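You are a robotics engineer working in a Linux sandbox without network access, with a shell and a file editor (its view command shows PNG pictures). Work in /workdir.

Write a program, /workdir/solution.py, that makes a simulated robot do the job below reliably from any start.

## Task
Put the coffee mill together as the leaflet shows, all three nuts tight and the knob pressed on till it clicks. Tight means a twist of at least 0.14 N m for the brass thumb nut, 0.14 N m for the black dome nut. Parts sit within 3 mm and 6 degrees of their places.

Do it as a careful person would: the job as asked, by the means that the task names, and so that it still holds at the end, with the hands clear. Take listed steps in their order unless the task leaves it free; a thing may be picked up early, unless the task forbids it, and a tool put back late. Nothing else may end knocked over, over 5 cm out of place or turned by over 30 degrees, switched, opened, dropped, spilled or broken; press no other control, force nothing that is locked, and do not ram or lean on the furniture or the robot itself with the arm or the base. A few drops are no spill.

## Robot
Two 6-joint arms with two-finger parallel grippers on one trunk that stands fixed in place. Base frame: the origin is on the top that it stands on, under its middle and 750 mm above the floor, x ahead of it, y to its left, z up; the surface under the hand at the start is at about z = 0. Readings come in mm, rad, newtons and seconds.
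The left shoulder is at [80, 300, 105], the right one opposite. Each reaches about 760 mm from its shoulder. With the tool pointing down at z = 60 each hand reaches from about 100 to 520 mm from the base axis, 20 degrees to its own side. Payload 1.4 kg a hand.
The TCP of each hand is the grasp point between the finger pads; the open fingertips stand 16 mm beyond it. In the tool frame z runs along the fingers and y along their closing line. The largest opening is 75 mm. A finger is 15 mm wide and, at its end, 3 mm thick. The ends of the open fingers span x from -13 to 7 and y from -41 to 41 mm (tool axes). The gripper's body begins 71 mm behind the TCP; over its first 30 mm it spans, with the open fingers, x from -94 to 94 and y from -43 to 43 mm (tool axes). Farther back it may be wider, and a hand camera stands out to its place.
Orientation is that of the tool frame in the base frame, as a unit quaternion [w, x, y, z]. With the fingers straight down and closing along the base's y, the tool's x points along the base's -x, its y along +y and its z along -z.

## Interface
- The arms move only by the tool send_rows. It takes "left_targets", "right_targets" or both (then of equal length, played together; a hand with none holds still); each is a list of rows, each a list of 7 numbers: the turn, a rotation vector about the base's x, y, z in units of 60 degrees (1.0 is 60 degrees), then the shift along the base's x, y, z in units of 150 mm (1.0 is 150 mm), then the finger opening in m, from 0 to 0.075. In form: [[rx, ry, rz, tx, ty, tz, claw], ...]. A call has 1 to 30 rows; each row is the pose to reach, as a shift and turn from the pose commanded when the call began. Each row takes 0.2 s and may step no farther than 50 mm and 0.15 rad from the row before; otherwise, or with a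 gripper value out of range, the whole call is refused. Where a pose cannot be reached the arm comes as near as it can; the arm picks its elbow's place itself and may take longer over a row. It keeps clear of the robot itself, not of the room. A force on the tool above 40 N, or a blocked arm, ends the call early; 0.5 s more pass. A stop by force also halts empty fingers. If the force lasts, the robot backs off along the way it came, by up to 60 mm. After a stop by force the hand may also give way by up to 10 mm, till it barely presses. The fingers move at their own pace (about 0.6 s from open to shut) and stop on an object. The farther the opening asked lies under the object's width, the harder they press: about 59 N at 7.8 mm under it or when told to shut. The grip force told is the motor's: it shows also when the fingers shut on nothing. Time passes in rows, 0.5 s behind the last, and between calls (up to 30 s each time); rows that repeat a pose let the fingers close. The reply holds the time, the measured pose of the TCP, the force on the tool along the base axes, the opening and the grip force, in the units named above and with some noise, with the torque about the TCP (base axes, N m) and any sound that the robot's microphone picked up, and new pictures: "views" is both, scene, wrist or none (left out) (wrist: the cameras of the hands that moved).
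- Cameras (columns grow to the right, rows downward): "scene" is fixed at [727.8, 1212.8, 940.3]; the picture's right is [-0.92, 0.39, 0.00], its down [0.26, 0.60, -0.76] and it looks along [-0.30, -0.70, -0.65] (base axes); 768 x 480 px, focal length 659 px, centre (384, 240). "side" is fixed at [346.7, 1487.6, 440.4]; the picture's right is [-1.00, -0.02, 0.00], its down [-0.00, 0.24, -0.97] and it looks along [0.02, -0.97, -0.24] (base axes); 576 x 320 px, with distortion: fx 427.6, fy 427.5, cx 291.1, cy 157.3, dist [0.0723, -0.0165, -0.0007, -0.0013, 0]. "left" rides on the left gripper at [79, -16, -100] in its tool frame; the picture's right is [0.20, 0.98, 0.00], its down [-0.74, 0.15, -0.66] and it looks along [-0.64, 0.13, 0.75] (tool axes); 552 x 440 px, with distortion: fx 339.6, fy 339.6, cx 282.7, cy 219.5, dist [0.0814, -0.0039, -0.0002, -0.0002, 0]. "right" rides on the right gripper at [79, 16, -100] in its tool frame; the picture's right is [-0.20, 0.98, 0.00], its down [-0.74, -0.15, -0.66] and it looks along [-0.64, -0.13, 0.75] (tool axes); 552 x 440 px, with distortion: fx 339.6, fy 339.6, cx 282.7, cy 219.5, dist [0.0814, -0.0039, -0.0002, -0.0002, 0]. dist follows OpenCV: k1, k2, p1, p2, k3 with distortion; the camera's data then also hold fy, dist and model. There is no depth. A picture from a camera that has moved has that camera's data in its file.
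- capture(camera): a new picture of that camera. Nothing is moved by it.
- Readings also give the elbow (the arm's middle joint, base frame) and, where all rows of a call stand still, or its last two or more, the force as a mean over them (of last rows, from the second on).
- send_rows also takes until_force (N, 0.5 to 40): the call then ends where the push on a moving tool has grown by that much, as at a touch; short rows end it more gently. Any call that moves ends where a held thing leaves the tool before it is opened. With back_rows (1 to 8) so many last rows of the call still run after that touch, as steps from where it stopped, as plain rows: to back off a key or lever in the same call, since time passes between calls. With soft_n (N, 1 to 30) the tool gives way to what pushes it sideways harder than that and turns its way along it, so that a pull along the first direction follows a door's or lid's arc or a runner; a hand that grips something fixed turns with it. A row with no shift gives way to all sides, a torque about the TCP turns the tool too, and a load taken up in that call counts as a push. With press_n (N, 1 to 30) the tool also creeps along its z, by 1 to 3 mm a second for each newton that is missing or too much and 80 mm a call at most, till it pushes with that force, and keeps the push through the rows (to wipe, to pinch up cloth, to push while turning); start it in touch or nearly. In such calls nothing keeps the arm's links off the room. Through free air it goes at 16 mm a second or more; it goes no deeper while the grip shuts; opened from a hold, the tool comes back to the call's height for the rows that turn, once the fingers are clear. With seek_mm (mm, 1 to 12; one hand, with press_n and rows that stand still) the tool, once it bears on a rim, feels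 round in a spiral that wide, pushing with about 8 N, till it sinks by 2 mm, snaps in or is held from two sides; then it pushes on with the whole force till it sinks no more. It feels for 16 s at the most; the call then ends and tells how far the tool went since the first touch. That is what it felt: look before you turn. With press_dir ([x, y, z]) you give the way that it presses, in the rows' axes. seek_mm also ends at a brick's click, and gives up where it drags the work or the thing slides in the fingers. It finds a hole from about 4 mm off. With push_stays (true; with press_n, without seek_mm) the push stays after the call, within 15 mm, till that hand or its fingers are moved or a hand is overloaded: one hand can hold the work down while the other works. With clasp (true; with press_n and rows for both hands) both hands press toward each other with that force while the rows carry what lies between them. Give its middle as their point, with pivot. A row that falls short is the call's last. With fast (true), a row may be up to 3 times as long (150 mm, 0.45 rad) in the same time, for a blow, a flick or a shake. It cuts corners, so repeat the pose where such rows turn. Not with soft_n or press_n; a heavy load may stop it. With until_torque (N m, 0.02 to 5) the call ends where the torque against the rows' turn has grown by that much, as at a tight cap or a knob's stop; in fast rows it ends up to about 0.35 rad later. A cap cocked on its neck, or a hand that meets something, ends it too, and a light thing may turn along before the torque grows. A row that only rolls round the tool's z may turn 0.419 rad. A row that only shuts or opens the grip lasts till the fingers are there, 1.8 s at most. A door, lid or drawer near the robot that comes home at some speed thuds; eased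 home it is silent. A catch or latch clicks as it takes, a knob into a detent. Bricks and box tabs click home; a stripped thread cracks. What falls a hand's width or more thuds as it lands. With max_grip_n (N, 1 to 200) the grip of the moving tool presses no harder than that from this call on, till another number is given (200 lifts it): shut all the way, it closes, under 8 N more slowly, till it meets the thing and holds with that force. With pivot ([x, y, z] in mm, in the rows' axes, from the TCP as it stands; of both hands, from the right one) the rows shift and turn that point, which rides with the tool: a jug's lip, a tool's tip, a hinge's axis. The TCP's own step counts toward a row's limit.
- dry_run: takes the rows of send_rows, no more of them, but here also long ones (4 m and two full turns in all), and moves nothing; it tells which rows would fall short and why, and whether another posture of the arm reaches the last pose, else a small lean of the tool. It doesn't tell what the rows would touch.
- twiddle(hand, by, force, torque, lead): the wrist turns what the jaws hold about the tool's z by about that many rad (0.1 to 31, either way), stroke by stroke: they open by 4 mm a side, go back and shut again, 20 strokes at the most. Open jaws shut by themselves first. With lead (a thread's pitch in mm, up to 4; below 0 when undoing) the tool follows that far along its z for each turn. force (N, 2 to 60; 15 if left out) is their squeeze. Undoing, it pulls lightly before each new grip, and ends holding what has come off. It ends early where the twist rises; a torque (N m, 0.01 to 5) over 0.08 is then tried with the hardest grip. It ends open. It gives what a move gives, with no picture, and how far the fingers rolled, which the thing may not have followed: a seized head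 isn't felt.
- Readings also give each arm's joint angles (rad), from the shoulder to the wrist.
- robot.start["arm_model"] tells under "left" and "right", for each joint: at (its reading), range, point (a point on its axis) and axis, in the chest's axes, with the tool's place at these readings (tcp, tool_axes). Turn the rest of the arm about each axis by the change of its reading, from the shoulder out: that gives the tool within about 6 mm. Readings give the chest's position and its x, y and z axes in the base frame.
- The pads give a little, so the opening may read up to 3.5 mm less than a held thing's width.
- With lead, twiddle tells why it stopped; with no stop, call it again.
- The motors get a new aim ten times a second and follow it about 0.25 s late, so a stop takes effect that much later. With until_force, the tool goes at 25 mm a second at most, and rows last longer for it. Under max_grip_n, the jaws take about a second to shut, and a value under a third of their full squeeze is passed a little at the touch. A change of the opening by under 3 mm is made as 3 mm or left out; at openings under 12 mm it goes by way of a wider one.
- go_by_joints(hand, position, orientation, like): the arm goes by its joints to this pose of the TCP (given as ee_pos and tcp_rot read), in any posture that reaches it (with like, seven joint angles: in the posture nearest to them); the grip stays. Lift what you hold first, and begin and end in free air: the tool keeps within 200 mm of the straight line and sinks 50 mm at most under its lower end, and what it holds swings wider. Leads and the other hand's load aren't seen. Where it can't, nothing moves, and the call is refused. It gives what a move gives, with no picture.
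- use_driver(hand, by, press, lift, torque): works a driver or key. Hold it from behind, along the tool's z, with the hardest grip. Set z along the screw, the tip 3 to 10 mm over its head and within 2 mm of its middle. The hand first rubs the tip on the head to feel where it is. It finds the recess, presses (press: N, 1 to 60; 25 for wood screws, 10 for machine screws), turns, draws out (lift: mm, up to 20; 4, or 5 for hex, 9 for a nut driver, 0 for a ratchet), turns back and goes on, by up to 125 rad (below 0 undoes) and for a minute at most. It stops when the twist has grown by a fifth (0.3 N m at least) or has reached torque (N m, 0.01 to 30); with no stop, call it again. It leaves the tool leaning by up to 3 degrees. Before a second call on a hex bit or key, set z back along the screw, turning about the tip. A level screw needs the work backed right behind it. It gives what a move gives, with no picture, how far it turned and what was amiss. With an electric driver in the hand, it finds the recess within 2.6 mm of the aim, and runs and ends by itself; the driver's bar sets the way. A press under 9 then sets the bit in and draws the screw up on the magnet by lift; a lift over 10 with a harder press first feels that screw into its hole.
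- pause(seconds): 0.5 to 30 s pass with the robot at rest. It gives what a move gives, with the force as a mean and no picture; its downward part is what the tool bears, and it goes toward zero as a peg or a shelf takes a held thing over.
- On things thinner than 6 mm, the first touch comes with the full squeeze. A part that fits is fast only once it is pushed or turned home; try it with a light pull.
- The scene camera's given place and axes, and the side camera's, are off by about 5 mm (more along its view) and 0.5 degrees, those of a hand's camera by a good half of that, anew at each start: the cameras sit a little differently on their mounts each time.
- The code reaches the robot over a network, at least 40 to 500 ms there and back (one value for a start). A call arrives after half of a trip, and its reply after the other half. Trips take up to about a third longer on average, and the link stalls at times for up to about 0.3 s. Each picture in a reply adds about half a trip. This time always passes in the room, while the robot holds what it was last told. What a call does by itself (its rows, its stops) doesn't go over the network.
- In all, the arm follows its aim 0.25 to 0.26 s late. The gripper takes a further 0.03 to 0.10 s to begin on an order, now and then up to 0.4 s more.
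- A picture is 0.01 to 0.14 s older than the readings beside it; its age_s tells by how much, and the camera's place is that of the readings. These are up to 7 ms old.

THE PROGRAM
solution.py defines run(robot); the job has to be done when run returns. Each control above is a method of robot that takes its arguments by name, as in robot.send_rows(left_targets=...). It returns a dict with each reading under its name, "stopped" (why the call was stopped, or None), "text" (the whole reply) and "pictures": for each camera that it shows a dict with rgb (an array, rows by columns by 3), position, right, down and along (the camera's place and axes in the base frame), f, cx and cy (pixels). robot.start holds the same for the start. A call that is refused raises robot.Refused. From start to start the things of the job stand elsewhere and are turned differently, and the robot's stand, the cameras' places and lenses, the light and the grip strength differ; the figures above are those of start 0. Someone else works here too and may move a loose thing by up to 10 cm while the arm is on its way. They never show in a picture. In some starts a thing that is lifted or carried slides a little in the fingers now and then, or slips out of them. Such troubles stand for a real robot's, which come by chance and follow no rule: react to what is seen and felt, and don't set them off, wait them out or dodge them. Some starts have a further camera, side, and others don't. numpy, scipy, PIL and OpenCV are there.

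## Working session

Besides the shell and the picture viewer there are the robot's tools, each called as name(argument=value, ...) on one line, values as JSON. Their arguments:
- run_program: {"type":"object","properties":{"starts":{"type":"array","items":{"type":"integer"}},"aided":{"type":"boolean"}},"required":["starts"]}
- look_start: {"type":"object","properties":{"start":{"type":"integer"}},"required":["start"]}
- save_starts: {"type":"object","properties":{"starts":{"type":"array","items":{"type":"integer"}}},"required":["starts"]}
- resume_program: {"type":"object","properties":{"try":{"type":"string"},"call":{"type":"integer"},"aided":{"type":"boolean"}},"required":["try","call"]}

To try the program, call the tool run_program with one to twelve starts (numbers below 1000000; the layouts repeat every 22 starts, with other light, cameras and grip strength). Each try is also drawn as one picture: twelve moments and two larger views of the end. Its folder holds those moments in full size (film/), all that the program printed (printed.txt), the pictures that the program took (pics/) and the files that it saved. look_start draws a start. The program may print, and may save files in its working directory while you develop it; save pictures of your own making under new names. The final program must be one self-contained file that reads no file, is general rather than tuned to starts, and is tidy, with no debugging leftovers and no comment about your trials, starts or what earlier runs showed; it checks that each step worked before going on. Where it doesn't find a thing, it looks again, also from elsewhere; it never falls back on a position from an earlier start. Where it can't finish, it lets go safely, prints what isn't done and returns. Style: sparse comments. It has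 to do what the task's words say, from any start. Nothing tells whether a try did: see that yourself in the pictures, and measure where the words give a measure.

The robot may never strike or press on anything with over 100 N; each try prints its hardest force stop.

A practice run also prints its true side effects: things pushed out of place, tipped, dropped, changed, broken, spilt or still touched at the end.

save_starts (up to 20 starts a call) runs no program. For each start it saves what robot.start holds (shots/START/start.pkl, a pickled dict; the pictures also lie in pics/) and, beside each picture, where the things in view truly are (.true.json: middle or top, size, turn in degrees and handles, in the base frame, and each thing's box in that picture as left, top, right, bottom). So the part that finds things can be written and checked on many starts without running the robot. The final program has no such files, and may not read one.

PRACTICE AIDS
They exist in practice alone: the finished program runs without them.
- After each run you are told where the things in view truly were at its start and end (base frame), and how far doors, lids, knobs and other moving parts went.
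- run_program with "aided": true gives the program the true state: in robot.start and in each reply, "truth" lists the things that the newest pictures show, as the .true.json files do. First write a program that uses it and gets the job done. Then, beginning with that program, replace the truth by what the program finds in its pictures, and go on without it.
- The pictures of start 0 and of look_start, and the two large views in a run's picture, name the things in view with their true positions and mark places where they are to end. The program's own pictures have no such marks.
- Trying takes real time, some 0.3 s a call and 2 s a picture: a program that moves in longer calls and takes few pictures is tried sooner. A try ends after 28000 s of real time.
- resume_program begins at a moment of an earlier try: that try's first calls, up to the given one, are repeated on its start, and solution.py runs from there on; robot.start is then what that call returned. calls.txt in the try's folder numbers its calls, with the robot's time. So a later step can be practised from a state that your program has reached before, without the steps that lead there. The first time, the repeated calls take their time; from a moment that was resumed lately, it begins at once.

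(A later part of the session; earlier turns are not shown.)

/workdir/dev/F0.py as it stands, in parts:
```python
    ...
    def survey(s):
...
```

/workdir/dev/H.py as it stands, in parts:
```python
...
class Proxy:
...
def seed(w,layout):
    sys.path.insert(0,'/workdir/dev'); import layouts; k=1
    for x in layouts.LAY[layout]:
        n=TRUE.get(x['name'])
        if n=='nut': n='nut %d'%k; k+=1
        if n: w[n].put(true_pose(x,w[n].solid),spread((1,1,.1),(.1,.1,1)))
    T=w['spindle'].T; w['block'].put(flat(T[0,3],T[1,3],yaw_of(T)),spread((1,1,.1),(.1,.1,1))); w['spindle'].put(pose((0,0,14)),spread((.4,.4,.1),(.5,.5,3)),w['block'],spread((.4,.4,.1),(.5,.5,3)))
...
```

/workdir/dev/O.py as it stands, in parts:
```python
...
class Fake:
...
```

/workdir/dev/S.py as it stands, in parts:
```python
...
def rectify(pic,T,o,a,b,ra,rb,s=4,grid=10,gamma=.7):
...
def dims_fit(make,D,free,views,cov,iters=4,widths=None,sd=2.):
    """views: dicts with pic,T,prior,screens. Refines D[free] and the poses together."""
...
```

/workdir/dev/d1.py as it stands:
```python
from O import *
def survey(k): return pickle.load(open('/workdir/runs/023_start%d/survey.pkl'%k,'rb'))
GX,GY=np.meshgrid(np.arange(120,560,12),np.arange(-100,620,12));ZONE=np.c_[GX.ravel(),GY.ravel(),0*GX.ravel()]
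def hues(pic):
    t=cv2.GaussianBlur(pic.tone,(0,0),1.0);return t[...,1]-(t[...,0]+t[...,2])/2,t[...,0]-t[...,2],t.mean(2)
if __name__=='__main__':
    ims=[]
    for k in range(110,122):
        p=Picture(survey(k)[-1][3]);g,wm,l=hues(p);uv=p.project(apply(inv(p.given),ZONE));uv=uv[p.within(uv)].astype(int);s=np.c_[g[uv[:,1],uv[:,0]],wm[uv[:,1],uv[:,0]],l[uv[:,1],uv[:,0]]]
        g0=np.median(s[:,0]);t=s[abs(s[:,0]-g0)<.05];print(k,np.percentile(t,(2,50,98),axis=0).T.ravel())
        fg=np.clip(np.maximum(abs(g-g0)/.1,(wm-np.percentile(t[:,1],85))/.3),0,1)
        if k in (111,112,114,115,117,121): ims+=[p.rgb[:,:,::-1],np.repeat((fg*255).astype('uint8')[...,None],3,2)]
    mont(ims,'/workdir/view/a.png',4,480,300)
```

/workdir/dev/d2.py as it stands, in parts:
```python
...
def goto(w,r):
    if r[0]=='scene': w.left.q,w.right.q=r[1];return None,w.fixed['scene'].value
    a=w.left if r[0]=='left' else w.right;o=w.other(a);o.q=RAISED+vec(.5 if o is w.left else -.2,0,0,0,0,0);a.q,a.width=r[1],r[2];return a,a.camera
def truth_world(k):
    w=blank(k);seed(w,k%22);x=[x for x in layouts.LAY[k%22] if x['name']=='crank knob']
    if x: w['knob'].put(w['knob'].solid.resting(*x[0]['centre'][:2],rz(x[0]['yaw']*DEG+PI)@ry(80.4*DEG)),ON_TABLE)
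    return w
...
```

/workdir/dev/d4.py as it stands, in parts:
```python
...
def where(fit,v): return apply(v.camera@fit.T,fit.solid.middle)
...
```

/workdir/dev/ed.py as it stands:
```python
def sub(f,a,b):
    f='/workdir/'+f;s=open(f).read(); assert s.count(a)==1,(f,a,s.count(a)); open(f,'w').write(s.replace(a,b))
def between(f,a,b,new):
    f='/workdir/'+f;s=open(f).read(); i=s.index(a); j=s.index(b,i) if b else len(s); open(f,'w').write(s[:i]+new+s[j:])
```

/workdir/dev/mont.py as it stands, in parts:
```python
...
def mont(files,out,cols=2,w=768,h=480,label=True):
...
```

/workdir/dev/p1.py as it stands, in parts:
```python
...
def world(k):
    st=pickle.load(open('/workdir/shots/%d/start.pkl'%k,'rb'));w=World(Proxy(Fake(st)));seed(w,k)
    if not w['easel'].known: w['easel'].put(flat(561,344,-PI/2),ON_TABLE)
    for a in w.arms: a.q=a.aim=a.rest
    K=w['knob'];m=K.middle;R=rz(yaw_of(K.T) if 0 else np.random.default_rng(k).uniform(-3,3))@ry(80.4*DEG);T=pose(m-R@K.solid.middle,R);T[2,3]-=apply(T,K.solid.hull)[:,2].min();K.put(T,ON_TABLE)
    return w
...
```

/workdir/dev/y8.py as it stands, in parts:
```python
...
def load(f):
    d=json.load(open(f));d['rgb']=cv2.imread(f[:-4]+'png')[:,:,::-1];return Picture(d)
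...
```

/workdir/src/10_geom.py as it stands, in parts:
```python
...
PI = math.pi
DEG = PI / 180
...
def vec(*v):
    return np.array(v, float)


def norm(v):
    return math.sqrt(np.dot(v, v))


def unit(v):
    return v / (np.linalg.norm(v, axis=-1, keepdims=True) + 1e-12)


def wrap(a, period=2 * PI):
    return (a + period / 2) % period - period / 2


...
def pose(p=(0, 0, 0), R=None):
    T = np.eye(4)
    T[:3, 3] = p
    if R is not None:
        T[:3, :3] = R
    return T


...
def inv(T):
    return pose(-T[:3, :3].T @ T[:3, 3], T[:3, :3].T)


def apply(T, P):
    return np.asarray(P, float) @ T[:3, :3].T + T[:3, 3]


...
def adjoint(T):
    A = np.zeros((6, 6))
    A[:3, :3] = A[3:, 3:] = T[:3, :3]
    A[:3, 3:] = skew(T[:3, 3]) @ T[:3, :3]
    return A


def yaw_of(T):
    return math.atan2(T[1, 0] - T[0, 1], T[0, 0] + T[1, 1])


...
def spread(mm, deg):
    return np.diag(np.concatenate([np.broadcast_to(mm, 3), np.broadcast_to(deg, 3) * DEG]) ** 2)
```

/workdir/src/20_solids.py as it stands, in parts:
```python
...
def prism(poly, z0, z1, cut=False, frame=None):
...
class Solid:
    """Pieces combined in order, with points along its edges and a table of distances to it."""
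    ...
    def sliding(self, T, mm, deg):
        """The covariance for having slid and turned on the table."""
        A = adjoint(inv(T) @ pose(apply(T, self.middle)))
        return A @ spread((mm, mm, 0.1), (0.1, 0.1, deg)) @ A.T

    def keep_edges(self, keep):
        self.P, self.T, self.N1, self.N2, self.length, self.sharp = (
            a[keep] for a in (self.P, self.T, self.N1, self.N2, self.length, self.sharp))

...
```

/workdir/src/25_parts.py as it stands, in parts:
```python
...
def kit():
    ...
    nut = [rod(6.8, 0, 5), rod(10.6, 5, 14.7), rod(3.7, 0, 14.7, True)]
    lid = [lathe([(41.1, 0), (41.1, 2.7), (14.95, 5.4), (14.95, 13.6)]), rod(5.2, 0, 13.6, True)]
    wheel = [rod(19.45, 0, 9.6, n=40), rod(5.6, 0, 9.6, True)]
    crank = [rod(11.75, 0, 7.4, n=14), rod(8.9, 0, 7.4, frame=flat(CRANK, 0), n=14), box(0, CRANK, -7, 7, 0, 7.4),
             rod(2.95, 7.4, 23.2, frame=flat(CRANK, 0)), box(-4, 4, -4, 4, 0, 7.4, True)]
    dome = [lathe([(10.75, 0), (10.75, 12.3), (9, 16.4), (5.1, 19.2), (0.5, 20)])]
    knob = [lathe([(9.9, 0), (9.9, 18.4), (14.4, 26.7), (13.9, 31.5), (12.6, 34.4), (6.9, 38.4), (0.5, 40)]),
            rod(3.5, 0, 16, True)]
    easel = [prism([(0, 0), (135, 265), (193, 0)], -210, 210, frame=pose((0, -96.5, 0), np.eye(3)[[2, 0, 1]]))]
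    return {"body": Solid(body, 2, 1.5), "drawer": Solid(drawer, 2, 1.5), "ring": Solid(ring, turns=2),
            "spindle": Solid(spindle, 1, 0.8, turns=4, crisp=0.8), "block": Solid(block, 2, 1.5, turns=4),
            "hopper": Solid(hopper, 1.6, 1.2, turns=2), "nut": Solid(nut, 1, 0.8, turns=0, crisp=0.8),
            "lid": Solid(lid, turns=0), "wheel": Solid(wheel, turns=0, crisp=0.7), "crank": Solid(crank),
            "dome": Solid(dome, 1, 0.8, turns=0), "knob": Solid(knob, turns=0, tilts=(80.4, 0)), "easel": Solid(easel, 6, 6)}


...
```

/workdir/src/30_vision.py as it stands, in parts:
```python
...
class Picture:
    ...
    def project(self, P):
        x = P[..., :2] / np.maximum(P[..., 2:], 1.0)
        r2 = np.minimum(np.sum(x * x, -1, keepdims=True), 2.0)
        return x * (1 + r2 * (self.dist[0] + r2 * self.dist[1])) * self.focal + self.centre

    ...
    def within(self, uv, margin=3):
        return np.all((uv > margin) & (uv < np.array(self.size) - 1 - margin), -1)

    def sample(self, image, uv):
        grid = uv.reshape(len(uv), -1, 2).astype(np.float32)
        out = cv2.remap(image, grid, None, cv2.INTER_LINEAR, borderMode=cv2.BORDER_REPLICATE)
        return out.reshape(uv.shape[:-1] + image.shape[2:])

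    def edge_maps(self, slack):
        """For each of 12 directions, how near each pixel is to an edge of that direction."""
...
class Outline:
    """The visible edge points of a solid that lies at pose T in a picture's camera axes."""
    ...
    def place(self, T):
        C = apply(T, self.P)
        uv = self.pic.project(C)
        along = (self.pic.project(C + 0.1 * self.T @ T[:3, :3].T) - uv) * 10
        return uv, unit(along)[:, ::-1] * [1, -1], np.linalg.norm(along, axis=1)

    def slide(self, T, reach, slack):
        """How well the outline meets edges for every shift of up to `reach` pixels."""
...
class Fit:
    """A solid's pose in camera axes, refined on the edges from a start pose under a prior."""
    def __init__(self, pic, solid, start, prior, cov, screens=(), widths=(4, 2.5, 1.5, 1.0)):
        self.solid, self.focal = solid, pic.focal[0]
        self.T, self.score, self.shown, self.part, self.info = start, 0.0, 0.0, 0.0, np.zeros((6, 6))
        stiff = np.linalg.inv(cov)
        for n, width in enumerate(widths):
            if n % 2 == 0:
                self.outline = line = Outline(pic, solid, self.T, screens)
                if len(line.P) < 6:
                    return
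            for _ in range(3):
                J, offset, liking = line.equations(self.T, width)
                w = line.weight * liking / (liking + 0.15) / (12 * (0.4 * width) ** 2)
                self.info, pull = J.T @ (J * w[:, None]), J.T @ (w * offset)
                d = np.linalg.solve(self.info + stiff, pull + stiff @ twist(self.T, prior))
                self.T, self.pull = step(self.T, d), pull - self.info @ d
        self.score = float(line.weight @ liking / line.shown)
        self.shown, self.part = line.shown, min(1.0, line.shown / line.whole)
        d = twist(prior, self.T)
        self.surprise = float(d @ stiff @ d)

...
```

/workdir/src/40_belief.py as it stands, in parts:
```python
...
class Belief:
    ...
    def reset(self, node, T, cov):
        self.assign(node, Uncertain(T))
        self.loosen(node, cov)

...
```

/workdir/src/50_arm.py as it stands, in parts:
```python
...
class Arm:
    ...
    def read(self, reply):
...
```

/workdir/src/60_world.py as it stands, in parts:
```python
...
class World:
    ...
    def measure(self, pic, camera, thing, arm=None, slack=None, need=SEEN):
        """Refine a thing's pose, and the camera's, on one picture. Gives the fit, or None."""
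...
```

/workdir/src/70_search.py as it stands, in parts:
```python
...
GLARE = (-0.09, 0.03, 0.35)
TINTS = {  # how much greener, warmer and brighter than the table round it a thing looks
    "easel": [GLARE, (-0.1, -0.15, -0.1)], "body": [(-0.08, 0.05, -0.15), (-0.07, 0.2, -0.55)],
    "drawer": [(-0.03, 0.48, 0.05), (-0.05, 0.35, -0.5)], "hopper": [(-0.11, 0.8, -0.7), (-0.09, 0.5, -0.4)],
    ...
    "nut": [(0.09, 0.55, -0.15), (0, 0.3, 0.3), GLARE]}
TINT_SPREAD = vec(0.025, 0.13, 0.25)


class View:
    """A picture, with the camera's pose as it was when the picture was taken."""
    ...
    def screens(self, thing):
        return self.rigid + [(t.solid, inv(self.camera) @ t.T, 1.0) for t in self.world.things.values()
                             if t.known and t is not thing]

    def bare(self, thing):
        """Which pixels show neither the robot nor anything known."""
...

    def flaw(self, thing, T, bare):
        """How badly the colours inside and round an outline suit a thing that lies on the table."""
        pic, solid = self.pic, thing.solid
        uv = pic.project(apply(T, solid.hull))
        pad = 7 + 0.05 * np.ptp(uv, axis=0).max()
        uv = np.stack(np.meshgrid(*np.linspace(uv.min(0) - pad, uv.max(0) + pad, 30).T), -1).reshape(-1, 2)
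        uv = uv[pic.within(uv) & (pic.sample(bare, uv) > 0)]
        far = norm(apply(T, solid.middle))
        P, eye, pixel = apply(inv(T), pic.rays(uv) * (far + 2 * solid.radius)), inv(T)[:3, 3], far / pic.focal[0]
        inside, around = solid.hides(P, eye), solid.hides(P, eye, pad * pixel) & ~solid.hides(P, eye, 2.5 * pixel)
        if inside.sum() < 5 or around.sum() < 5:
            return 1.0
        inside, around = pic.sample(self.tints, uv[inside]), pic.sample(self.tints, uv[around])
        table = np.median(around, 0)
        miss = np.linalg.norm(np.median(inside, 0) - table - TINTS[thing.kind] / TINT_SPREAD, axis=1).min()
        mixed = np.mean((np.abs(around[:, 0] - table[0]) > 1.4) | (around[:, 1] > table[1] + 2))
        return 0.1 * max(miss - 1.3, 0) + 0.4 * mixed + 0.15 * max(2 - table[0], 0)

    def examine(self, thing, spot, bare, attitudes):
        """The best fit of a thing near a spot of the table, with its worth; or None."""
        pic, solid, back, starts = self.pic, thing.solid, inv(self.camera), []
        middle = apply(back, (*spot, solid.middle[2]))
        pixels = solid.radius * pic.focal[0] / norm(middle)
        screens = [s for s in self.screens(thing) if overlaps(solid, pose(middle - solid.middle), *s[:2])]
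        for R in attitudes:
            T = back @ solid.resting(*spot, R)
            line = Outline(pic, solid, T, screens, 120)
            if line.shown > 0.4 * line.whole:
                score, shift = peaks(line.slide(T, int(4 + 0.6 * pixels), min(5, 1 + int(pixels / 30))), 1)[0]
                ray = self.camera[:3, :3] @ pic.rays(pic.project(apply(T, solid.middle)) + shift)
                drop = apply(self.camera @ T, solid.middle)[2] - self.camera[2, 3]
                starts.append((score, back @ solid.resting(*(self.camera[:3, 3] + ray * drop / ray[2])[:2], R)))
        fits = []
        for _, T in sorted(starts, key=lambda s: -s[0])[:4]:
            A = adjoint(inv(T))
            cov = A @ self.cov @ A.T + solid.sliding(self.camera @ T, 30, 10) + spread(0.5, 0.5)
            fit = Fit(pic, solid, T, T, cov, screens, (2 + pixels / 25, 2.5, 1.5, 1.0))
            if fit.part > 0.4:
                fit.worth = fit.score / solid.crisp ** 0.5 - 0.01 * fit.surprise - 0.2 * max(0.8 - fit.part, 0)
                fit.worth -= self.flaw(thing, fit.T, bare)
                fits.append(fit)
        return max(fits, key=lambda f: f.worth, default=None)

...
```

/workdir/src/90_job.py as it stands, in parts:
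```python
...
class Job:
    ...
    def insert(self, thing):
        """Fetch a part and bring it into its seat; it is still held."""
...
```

View /workdir/view/a.png

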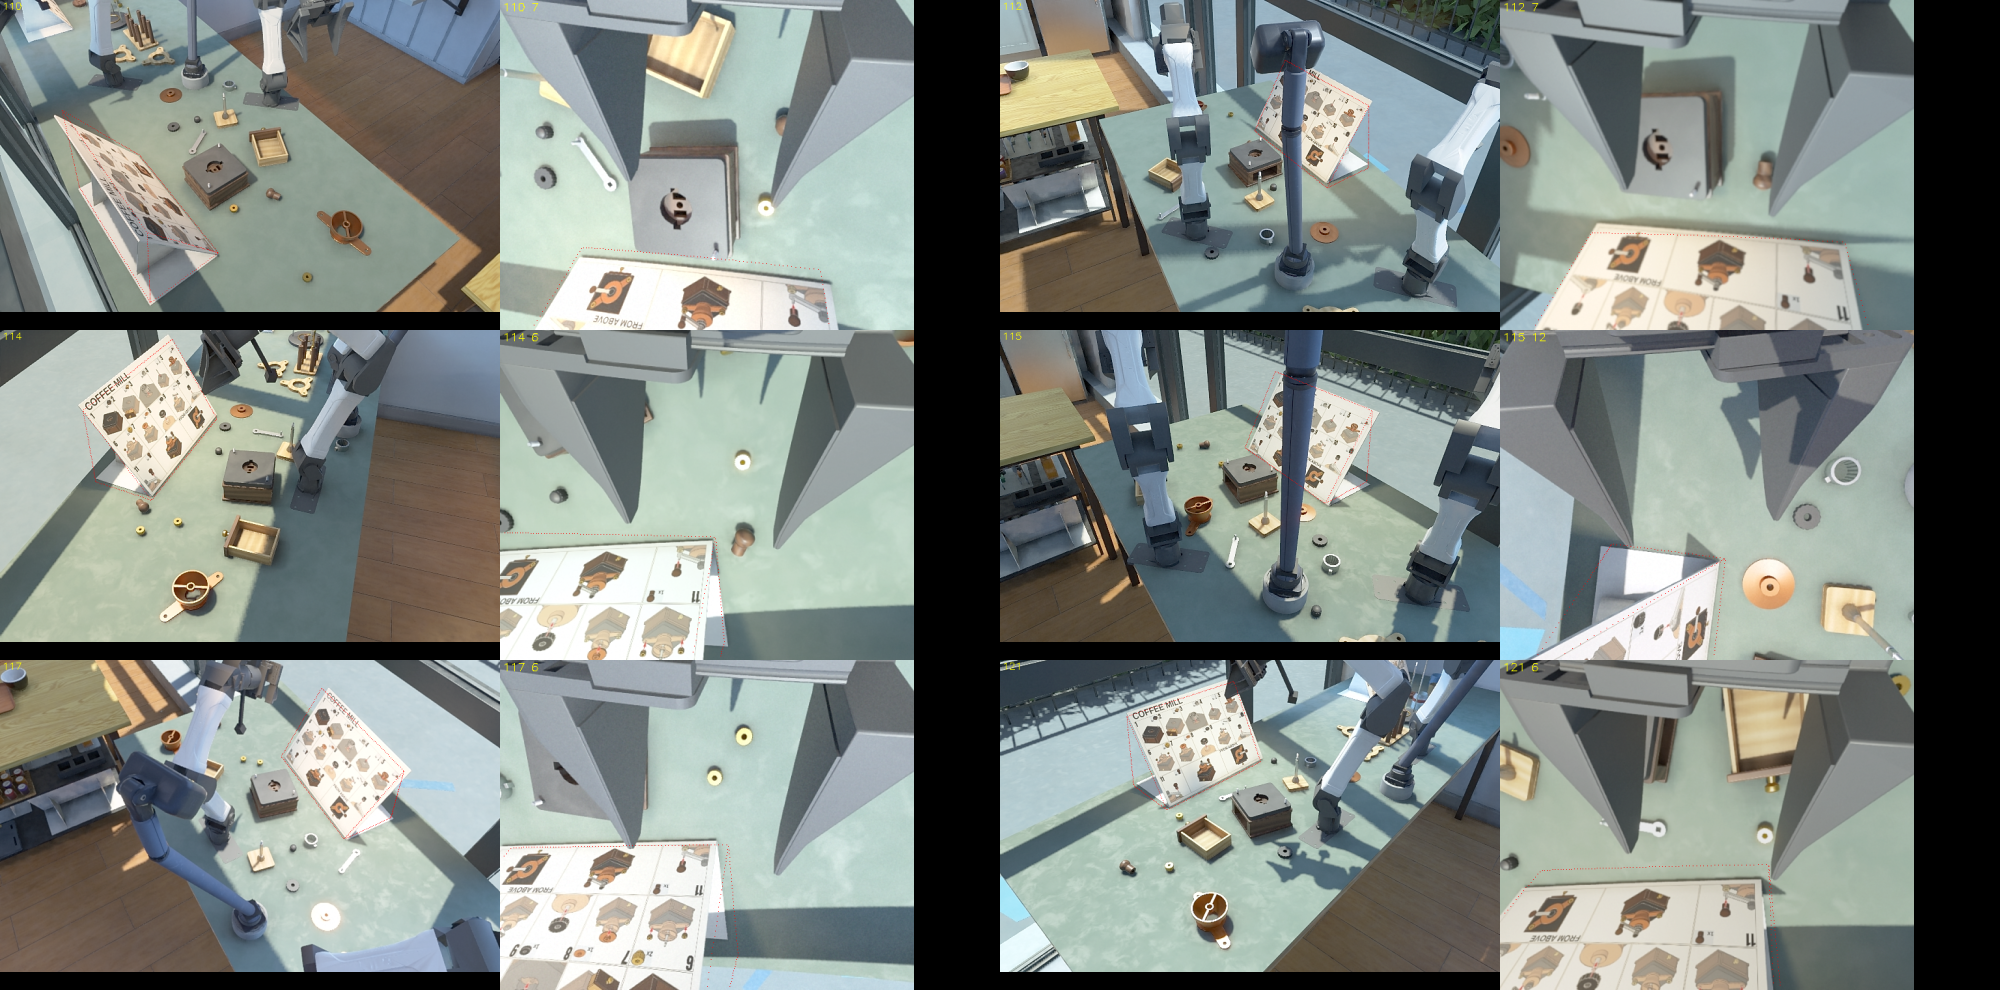

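```bash
cd /workdir && cat > /tmp/e.py <<'E'
import sys;sys.path.insert(0,'/workdir/dev')
from ed import *
sub('src/25_parts.py','''    easel = [prism([(0, 0), (135, 265), (193, 0)], -210, 210, frame=pose((0, -96.5, 0), np.eye(3)[[2, 0, 1]]))]
''','''    easel = Solid([prism([(-96.5, 0), (38.5, 265), (96.5, 0)], -210, 210, frame=pose(R=np.eye(3)[[2, 0, 1]]))], 6, 6)
    easel.keep_edges(np.minimum(easel.N1[:, 1], easel.N2[:, 1]) < -0.5)
''')
sub('src/25_parts.py','''"knob": Solid(knob, turns=0, tilts=(80.4, 0)), "easel": Solid(easel, 6, 6)}''','''"knob": Solid(knob, turns=0, tilts=(80.4, 0)), "easel": easel}''')
sub('src/70_search.py','''    def flaw(self, thing, T, bare):''','''    def boards(self, easel, bare, centre, reach, count):
        """The best fits of the leaflet's board: not green, facing the robot and with the table before it."""
        ticks, back, starts = np.arange(-reach, reach + 1, 10), inv(self.camera), []
        grid = np.array([(centre[0] + x, centre[1] + y, 0) for x in ticks for y in ticks if math.hypot(x, y) < reach])
        probes = [(x, -96.5 + 135 * t, 265 * t) for x in (-180, -60, 60, 180) for t in (0.1, 0.5, 0.9)]
        probes = np.array(probes + [(x, -120, 0) for x in (-170, -60, 60, 170)])
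        green = np.where(bare > 0, np.tanh(cv2.blur(self.tints[..., 0], (5, 5)) - GREEN), 0).astype(np.float32)
        P, along, maps = easel.solid.P[::4], easel.solid.T[::4], self.pic.edge_maps(3)
        for R in map(rz, np.arange(90) * 4 * DEG):
            at = grid[unit(grid - self.world.left.base[:3, 3] * (1, 1, 0)) @ R[:, 1] > 0.6]
            if not len(at):
                continue
            uv = self.pic.project(apply(back, at[:, None] + probes @ R.T))
            tint = self.pic.sample(green, uv) * self.pic.within(uv)
            tint = np.minimum(tint[:, 12:].mean(1), 0.3) - np.minimum(tint[:, :12].mean(1), 0.3).clip(-0.4)
            at, tint = at[tint > 0.25], tint[tint > 0.25]
            uv, ahead = (self.pic.project(apply(back, at[:, None] + Q @ R.T)) for Q in (P, P + along))
            bins = np.round(np.arctan2(*(ahead - uv)[..., ::-1].transpose(2, 0, 1)) * 12 / PI + 6).astype(int) % 12
            u, v = np.clip(uv.round().astype(int), 0, np.subtract(self.pic.size, 1)).transpose(2, 0, 1)
            score = np.mean(np.where(self.pic.within(uv) & (bare[v, u] > 0), maps[bins, v, u], 0.15), 1) + 0.2 * tint
            starts += [(score[k], tint[k], back @ pose(at[k], R)) for k in np.argsort(-score)[:2]]
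        fits = []
        for _, tint, T in sorted(starts, key=lambda s: -s[0])[:count]:
            fits.append(self.refine(easel, T, self.screens(easel), 5))
            fits[-1].worth += 0.5 * (tint - 0.7)
        return sorted(fits, key=lambda f: -f.worth)

    def refine(self, thing, T, screens, width):
        A, solid = adjoint(inv(T)), thing.solid
        cov = A @ self.cov @ A.T + solid.sliding(self.camera @ T, 30, 10) + spread(0.5, 0.5)
        fit = Fit(self.pic, solid, T, T, cov, screens, (width, 2.5, 1.5, 1.0))
        fit.place = self.camera @ fit.T
        fit.worth = fit.score / solid.crisp ** 0.5 - 0.01 * fit.surprise - 0.2 * max(0.8 - fit.part, 0)
        return fit

    def flaw(self, thing, T, bare):''')
between('src/70_search.py','''            A = adjoint(inv(T))
            cov = A @ self.cov''','''                fit.worth -= self.flaw''','''            fit = self.refine(thing, T, screens, 2 + pixels / 25)
            if fit.part > 0.4:
''')
sub('src/70_search.py','TINT_SPREAD = vec(0.025, 0.13, 0.25)\n','TINT_SPREAD = vec(0.025, 0.13, 0.25)\nGREEN = 2.0\n')
sub('src/70_search.py','max(2 - table[0], 0)','max(GREEN - table[0], 0)')
sub('src/70_search.py','''    "easel": [GLARE, (-0.1, -0.15, -0.1)], "body"''','''    "body"''')
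sub('src/30_vision.py','''0.0, 0.0, 0.0, np.zeros((6, 6))
''','''0.0, 0.0, 0.0, np.zeros((6, 6))
        self.surprise = 0.0
''')
E
python /tmp/e.py; cd dev; cat > e2.py <<'E'
from d2 import *
ims=[]
for k in map(int,sys.argv[1:]):
    if k<100: st=pickle.load(open('/workdir/shots/%d/start.pkl'%k,'rb'));w=World(Proxy(Fake(st)));seed(w,k%22);p=Picture(st['pictures']['scene']);cam=w.fixed['scene'].value
    else: w=truth_world(k);S=survey(k);a,cam=goto(w,S[13]);p=Picture(S[13][3])
    e=w['easel'];T=e.T if e.known else None
    for t in w.things.values(): t.known=False
    t0=time.time();v=View(w,p,cam());c=p.given[:3,3]-p.given[:3,2]*p.given[2,3]/p.given[2,2];F=v.boards(e,v.bare(e),c,560,8)
    print(k,'t%.1f'%(time.time()-t0),*['%.2f/%.1f:%s'%(f.worth,f.part,'%d,%d'%(norm((f.place-T)[:2,3]),wrap(yaw_of(f.place)-yaw_of(T))/DEG) if T is not None else f.place[:2,3].round()) for f in F[:6]],flush=True)
E
(OMP_NUM_THREADS=1 python e2.py $(seq 0 21) > /tmp/a.txt &  OMP_NUM_THREADS=1 python e2.py $(seq 110 121) > /tmp/b.txt; wait); cat /tmp/a.txt /tmp/b.txt
```

```text
0 t1.2 0.66/1.0:12,0 0.64/1.0:12,0 0.63/1.0:28,1 0.61/1.0:28,0 0.60/1.0:28,0 0.60/1.0:28,0
1 t1.2 0.66/0.9:[-275.  675.] 0.57/0.9:[-293.  674.] 0.57/0.9:[593. 364.] 0.55/0.9:[593. 380.] 0.54/0.9:[593. 369.] 0.51/1.0:[610. 403.]
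2 t1.5 0.56/1.0:21,0 0.56/1.0:21,0 0.36/1.0:19,-1 0.36/1.0:19,-1 0.35/1.0:19,-1 0.35/1.0:19,-1
3 t1.6 0.68/0.9:8,1 0.67/0.9:8,1 0.58/0.9:4,1 0.51/0.9:19,-1 0.51/0.9:19,-1 0.51/0.9:2,0
4 t1.7 0.59/0.8:14,0 0.56/0.8:3,0 0.54/1.0:699,-160 0.51/0.8:6,0 0.49/1.0:711,-160 0.46/1.0:698,-157
5 t1.7 0.59/1.0:12,0 0.48/0.6:279,35 0.46/1.0:24,0 0.45/1.0:19,0 0.45/1.0:19,0 0.41/0.9:84,7
6 t1.7 0.43/1.0:16,4 0.40/1.0:27,0 0.39/1.0:12,3 0.27/1.0:23,0 0.27/1.0:24,0 0.27/1.0:24,0
7 t1.4 0.62/1.0:734,-175 0.60/1.0:755,-175 0.54/1.0:785,-175 0.44/1.0:779,-175 0.40/1.0:20,-1 0.38/1.0:43,-3
8 t1.3 0.68/1.0:8,0 0.62/1.0:21,0 0.58/1.0:23,0 0.40/1.0:4,1 0.28/1.0:3,5 0.25/1.0:16,6
9 t1.4 0.78/1.0:8,0 0.77/1.0:8,0 0.61/1.0:2,0 0.61/1.0:3,0 0.44/1.0:18,-8 0.36/1.0:28,-5
10 t1.4 0.69/0.9:10,0 0.68/0.9:24,1 0.68/0.9:24,1 0.68/0.9:24,1 0.65/0.9:29,0 0.61/0.9:26,2
11 t1.7 0.71/0.8:20,0 0.70/0.8:19,0 0.62/0.8:7,0 0.61/0.8:8,0 0.58/0.8:11,2 0.57/0.8:8,1
12 t1.2 0.66/0.9:740,170 0.56/1.0:18,0 0.54/1.0:16,2 0.53/0.9:733,171 0.50/1.0:16,2 0.48/1.0:15,0
13 t1.5 0.66/1.0:4,0 0.63/1.0:16,0 0.62/1.0:16,0 0.43/1.0:42,-9 0.35/1.0:70,-7 0.16/1.0:26,0
14 t1.5 0.63/0.9:2,0 0.60/0.9:3,0 0.59/0.9:2,1 0.51/0.9:4,2 0.35/1.0:11,-5 0.33/1.0:10,-4
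15 t1.3 0.54/0.6:653,-167 0.51/0.7:12,-1 0.51/0.7:13,-1 0.50/0.7:13,-1 0.48/0.7:10,0 0.40/0.8:604,-164
16 t1.7 0.56/1.0:13,0 0.55/1.0:21,1 0.52/1.0:10,0 0.51/1.0:10,0 0.47/1.0:13,-1 0.43/1.0:3,-1
17 t1.5 0.61/0.8:11,0 0.42/0.8:16,1 0.37/0.8:20,5 0.37/0.8:10,0 0.36/0.8:12,0 0.36/0.8:11,0
18 t1.5 0.71/0.9:[544. 538.] 0.71/0.9:[544. 538.] 0.71/0.9:[544. 538.] 0.71/0.9:[544. 538.] 0.71/0.9:[544. 538.] 0.71/0.9:[544. 538.]
19 t1.1 0.52/1.0:9,0 0.52/1.0:9,0 0.52/1.0:9,0 0.52/1.0:9,0 0.52/1.0:9,0 0.51/1.0:9,0
20 t1.5 0.73/0.8:18,0 0.71/0.8:23,0 0.62/0.9:19,1 0.61/0.9:19,3 0.60/0.8:6,-2 0.57/0.9:7,3
21 t1.6 0.70/1.0:33,-2 0.70/1.0:33,-2 0.67/1.0:34,-2 0.60/1.0:34,-2 0.58/1.0:14,3 0.53/1.0:14,3
110 t1.5 0.58/1.0:13,0 0.54/1.0:1,0 0.49/1.0:6,0 0.49/1.0:72,5 0.40/1.0:27,1 0.38/1.0:121,10
111 t1.5 0.66/1.0:[594. 372.] 0.57/0.8:[618. 133.] 0.56/0.7:[628. 114.] 0.54/1.0:[593. 378.] 0.33/1.0:[601. 307.] 0.25/1.0:[591. 340.]
112 t1.6 0.53/1.0:21,0 0.49/1.0:31,0 0.46/1.0:8,0 0.46/1.0:8,0 0.41/1.0:4,-2 0.41/1.0:4,-2
113 t1.6 0.44/1.0:25,1 0.43/1.0:26,1 0.38/1.0:14,0 0.38/1.0:87,-8 0.38/1.0:24,0 0.38/1.0:24,0
114 t1.6 0.71/0.9:14,0 0.71/0.9:14,0 0.71/0.9:14,0 0.70/0.9:14,0 0.66/0.9:6,0 0.63/0.9:21,0
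115 t1.2 0.66/1.0:23,-2 0.66/1.0:22,-1 0.64/1.0:19,-1 0.62/1.0:19,-1 0.61/1.0:21,-1 0.61/1.0:21,-1
116 t1.8 0.48/1.0:17,0 0.47/1.0:556,172 0.45/1.0:556,172 0.43/1.0:16,1 0.41/1.0:16,0 0.39/1.0:17,0
117 t1.5 0.61/1.0:16,0 0.61/1.0:16,0 0.61/1.0:16,0 0.61/1.0:16,0 0.61/1.0:16,0 0.61/1.0:16,0
118 t1.3 0.54/1.0:12,0 0.54/1.0:12,0 0.46/1.0:24,0 0.43/1.0:83,7 0.40/1.0:14,1 0.32/1.0:21,1
119 t1.5 0.57/1.0:16,0 0.52/1.0:23,0 0.51/1.0:18,-1 0.44/1.0:32,-9 0.33/1.0:42,-9 0.24/1.0:31,2
120 t1.7 0.70/1.0:9,0 0.69/1.0:9,0 0.60/0.7:766,177 0.58/0.7:767,176 0.51/1.0:9,2 0.43/1.0:5,0
121 t1.4 0.79/0.9:10,0 0.79/0.9:10,0 0.79/0.9:10,0 0.77/0.9:8,1 0.76/0.9:29,-1 0.69/0.9:10,2
```

```bash
cd /workdir/dev; cat > e3.py <<'E'
from d2 import *
ims=[]
for k in (114,115,117,121,119,113):
    w=truth_world(k);S=survey(k);a,cam=goto(w,S[13]);p=Picture(S[13][3]);e=w['easel']
    for it in range(2):
      for t in sorted(w.things.values(),key=lambda t:-t.solid.radius):
        if t.known and t is not e: w.belief.reset(t.node,t.node.T,spread(.3,.3));w.measure(p,cam,t,None,slack=spread(.1,.1))
    T=inv(cam().T)@e.T;b=unit(vec(0,135,265))
    ims.append(rectify(p,T,(0,-96.5,0),(1,0,0),b,(-250,250),(-40,340),1.3,30))
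mont(ims,'/workdir/view/a.png',3,650,500)
E
OMP_NUM_THREADS=1 python e3.py
```

```text
(no output)
```

View /workdir/view/a.png

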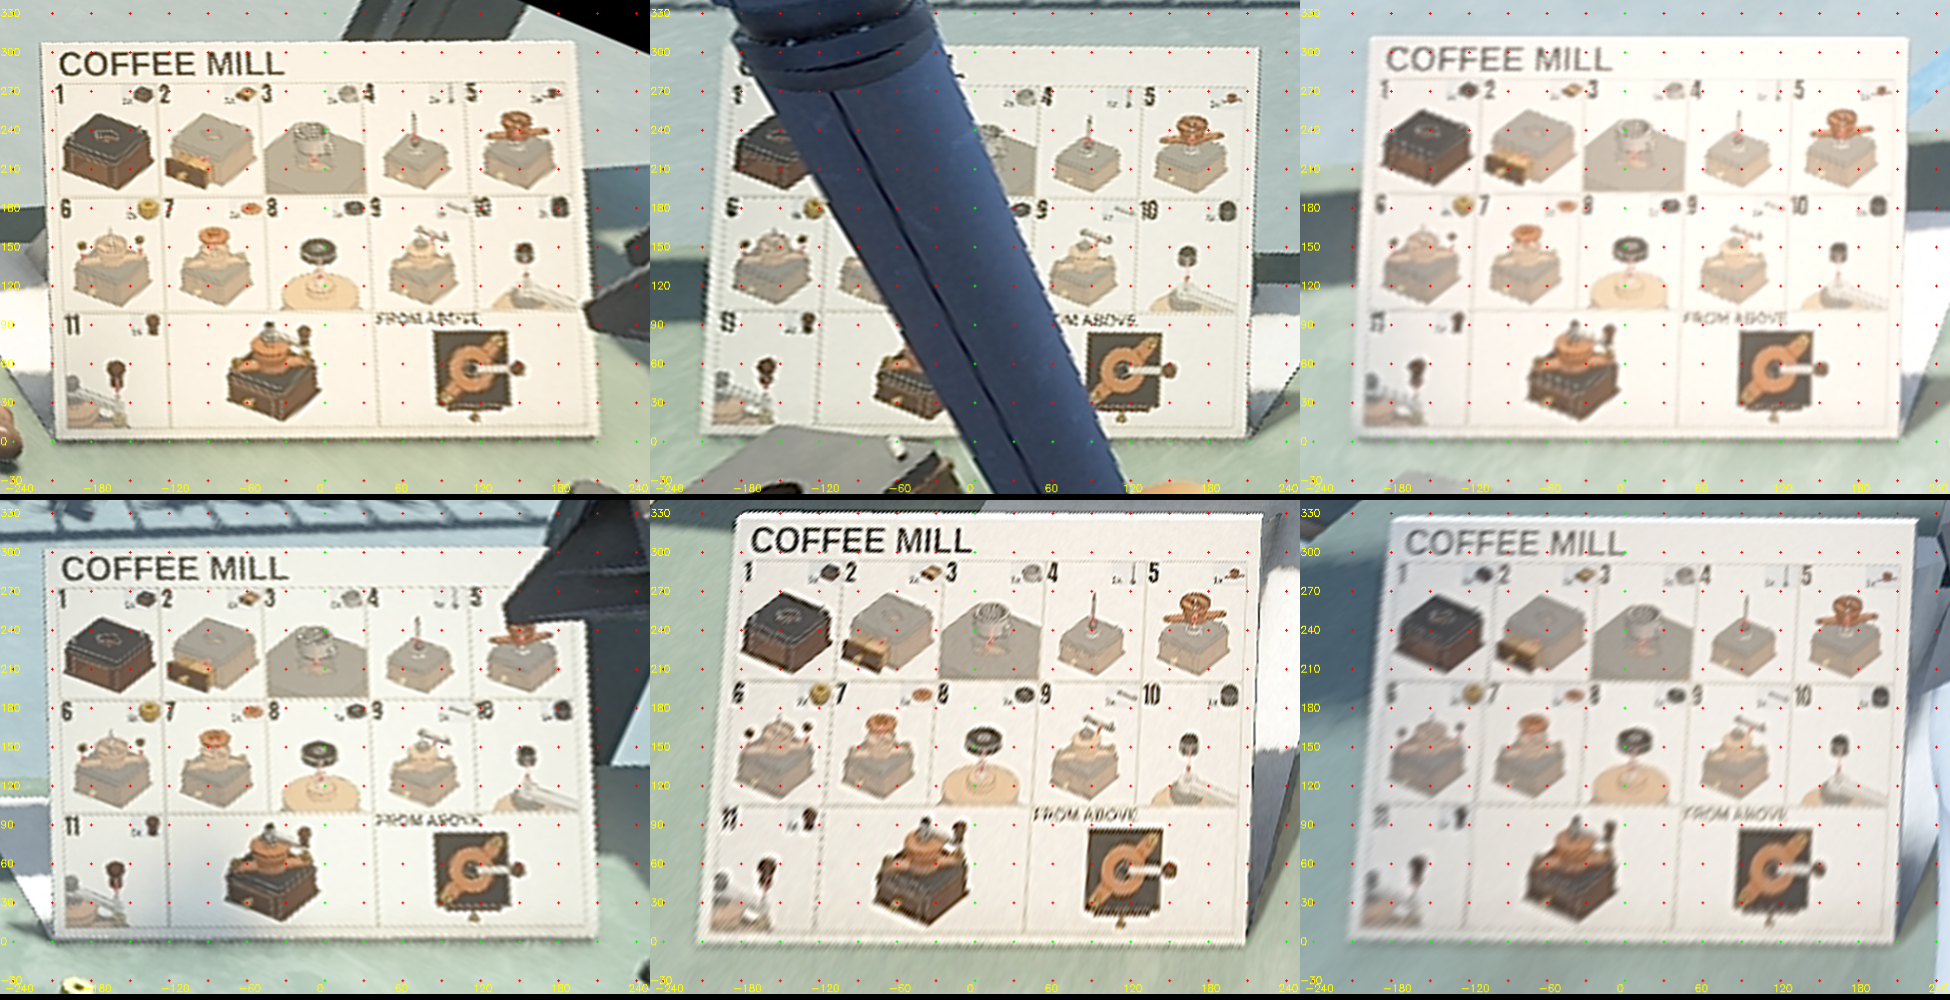

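```bash
cd /workdir/dev; cat > e3.py <<'E'
from d2 import *
views=[]
def make(D,raw=False):
    pc=[prism([(D['y0'],0),(D['y1'],D['top']),(96.5,0)],-D['w'],D['w'],frame=pose(R=np.eye(3)[[2,0,1]]))]
    if raw: return pc
    s=Solid(pc,6,6);k=np.minimum(s.N1[:,1],s.N2[:,1])<-.5;s.keep_edges(k);s.source=tuple(a[k] for a in s.source);return s
for k in (114,115,117,121,119,113,110,112,116,118,120):
    w=truth_world(k);S=survey(k);a,cam=goto(w,S[13]);p=Picture(S[13][3]);e=w['easel']
    for it in range(2):
      for t in sorted(w.things.values(),key=lambda t:-t.solid.radius):
        if t.known and t is not e: w.belief.reset(t.node,t.node.T,spread(.3,.3));w.measure(p,cam,t,None,slack=spread(.1,.1))
    T=inv(cam().T)@e.T;views.append(dict(pic=p,T=T,prior=T))
D=dict(y0=-96.5,y1=25.,top=266.,w=210.)
s=dims_fit(make,D,list(D),views,spread(1.5,.4),6,sd=10.)
ims=[];b=vec(0,D['y1']-D['y0'],D['top']);print(norm(b))
for v in views[:6]: ims.append(rectify(v['pic'],v['T'],(0,D['y0'],0),(1,0,0),unit(b),(-250,250),(-40,340),1.,30))
mont(ims,'/workdir/view/a.png',3,500,380)
E
OMP_NUM_THREADS=1 python e3.py
```

```text
y0=-96.30(0.50) y1=40.31(0.78) top=253.69(0.39) w=207.00(0.28)
scores [0.59 0.69 0.66 0.7  0.81 0.79 0.76 0.52 0.61 0.75 0.75]
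288.1289647287422
```

View /workdir/view/a.png

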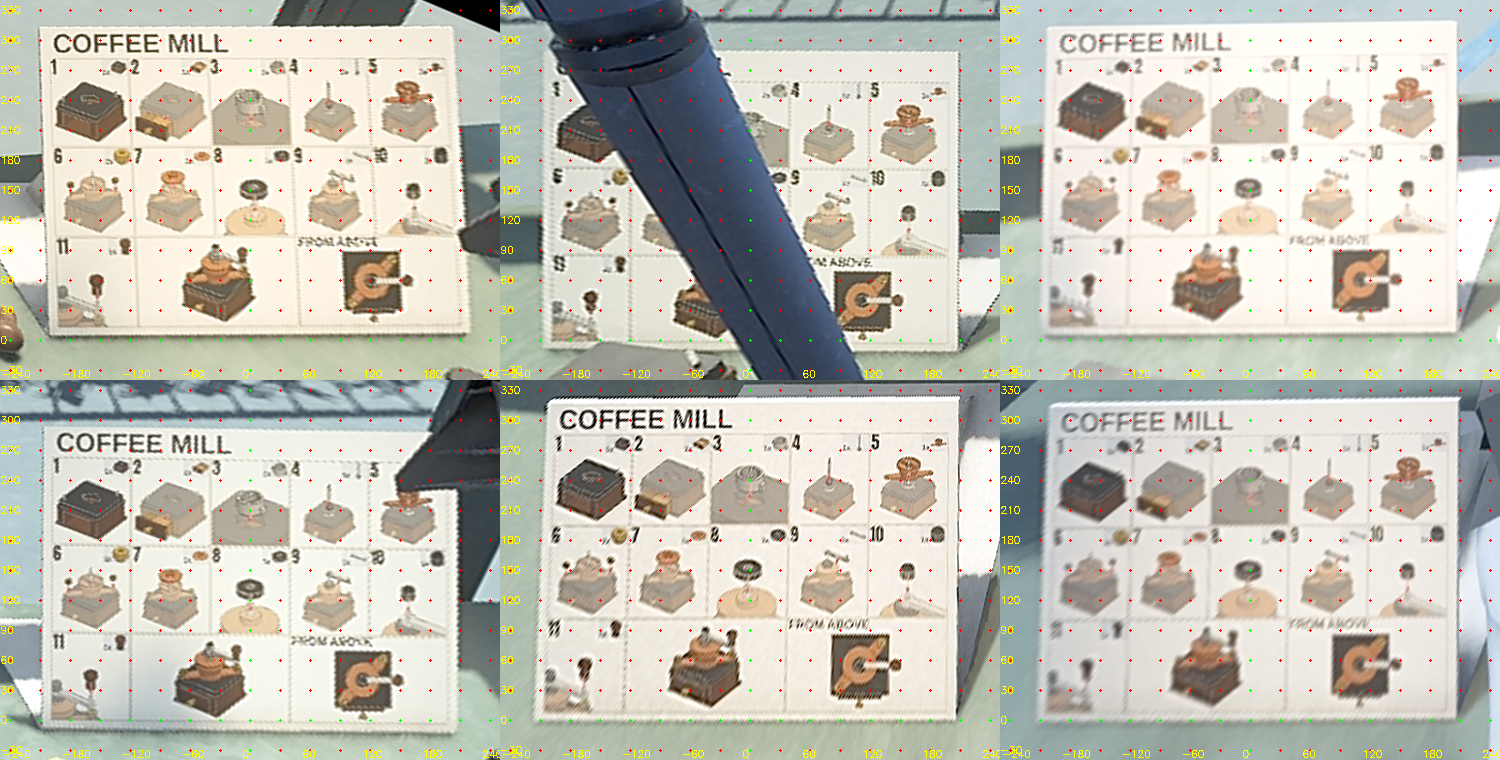

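```bash
cd /workdir/dev; python - <<'E'
s=open('e3.py').read()
s=s.replace("D=dict(y0=-96.5,y1=25.,top=266.,w=210.)","""res=[]
for y1 in range(-20,50,5):
  for top in range(260,305,4):
    so=make(dict(y0=-96.5,y1=y1,top=top,w=210.));res.append((np.mean([Outline(v['pic'],so,v['T']).slide(v['T'],2,1).max() for v in views]),y1,top))
res.sort(reverse=True);print(res[:4])
D=dict(y0=-96.5,y1=float(res[0][1]),top=float(res[0][2]),w=210.)""").replace("spread(1.5,.4),6,sd=10.","spread(1.5,.4),4,widths=[1.5,1.2,1,1],sd=10.")
open('e3.py','w').write(s)
E
OMP_NUM_THREADS=1 python e3.py
```

```text
[(np.float64(0.44374567871670867), 45, 268), (np.float64(0.44065185490852343), 45, 264), (np.float64(0.4251736457109512), 45, 272), (np.float64(0.41545546808946004), 45, 260)]
y0=-94.94(0.49) y1=56.44(0.79) top=262.63(0.39) w=212.71(0.28)
scores [0.9  0.73 0.93 0.89 0.91 0.96 0.91 0.73 0.65 0.85 0.85]
303.13047300357846
```

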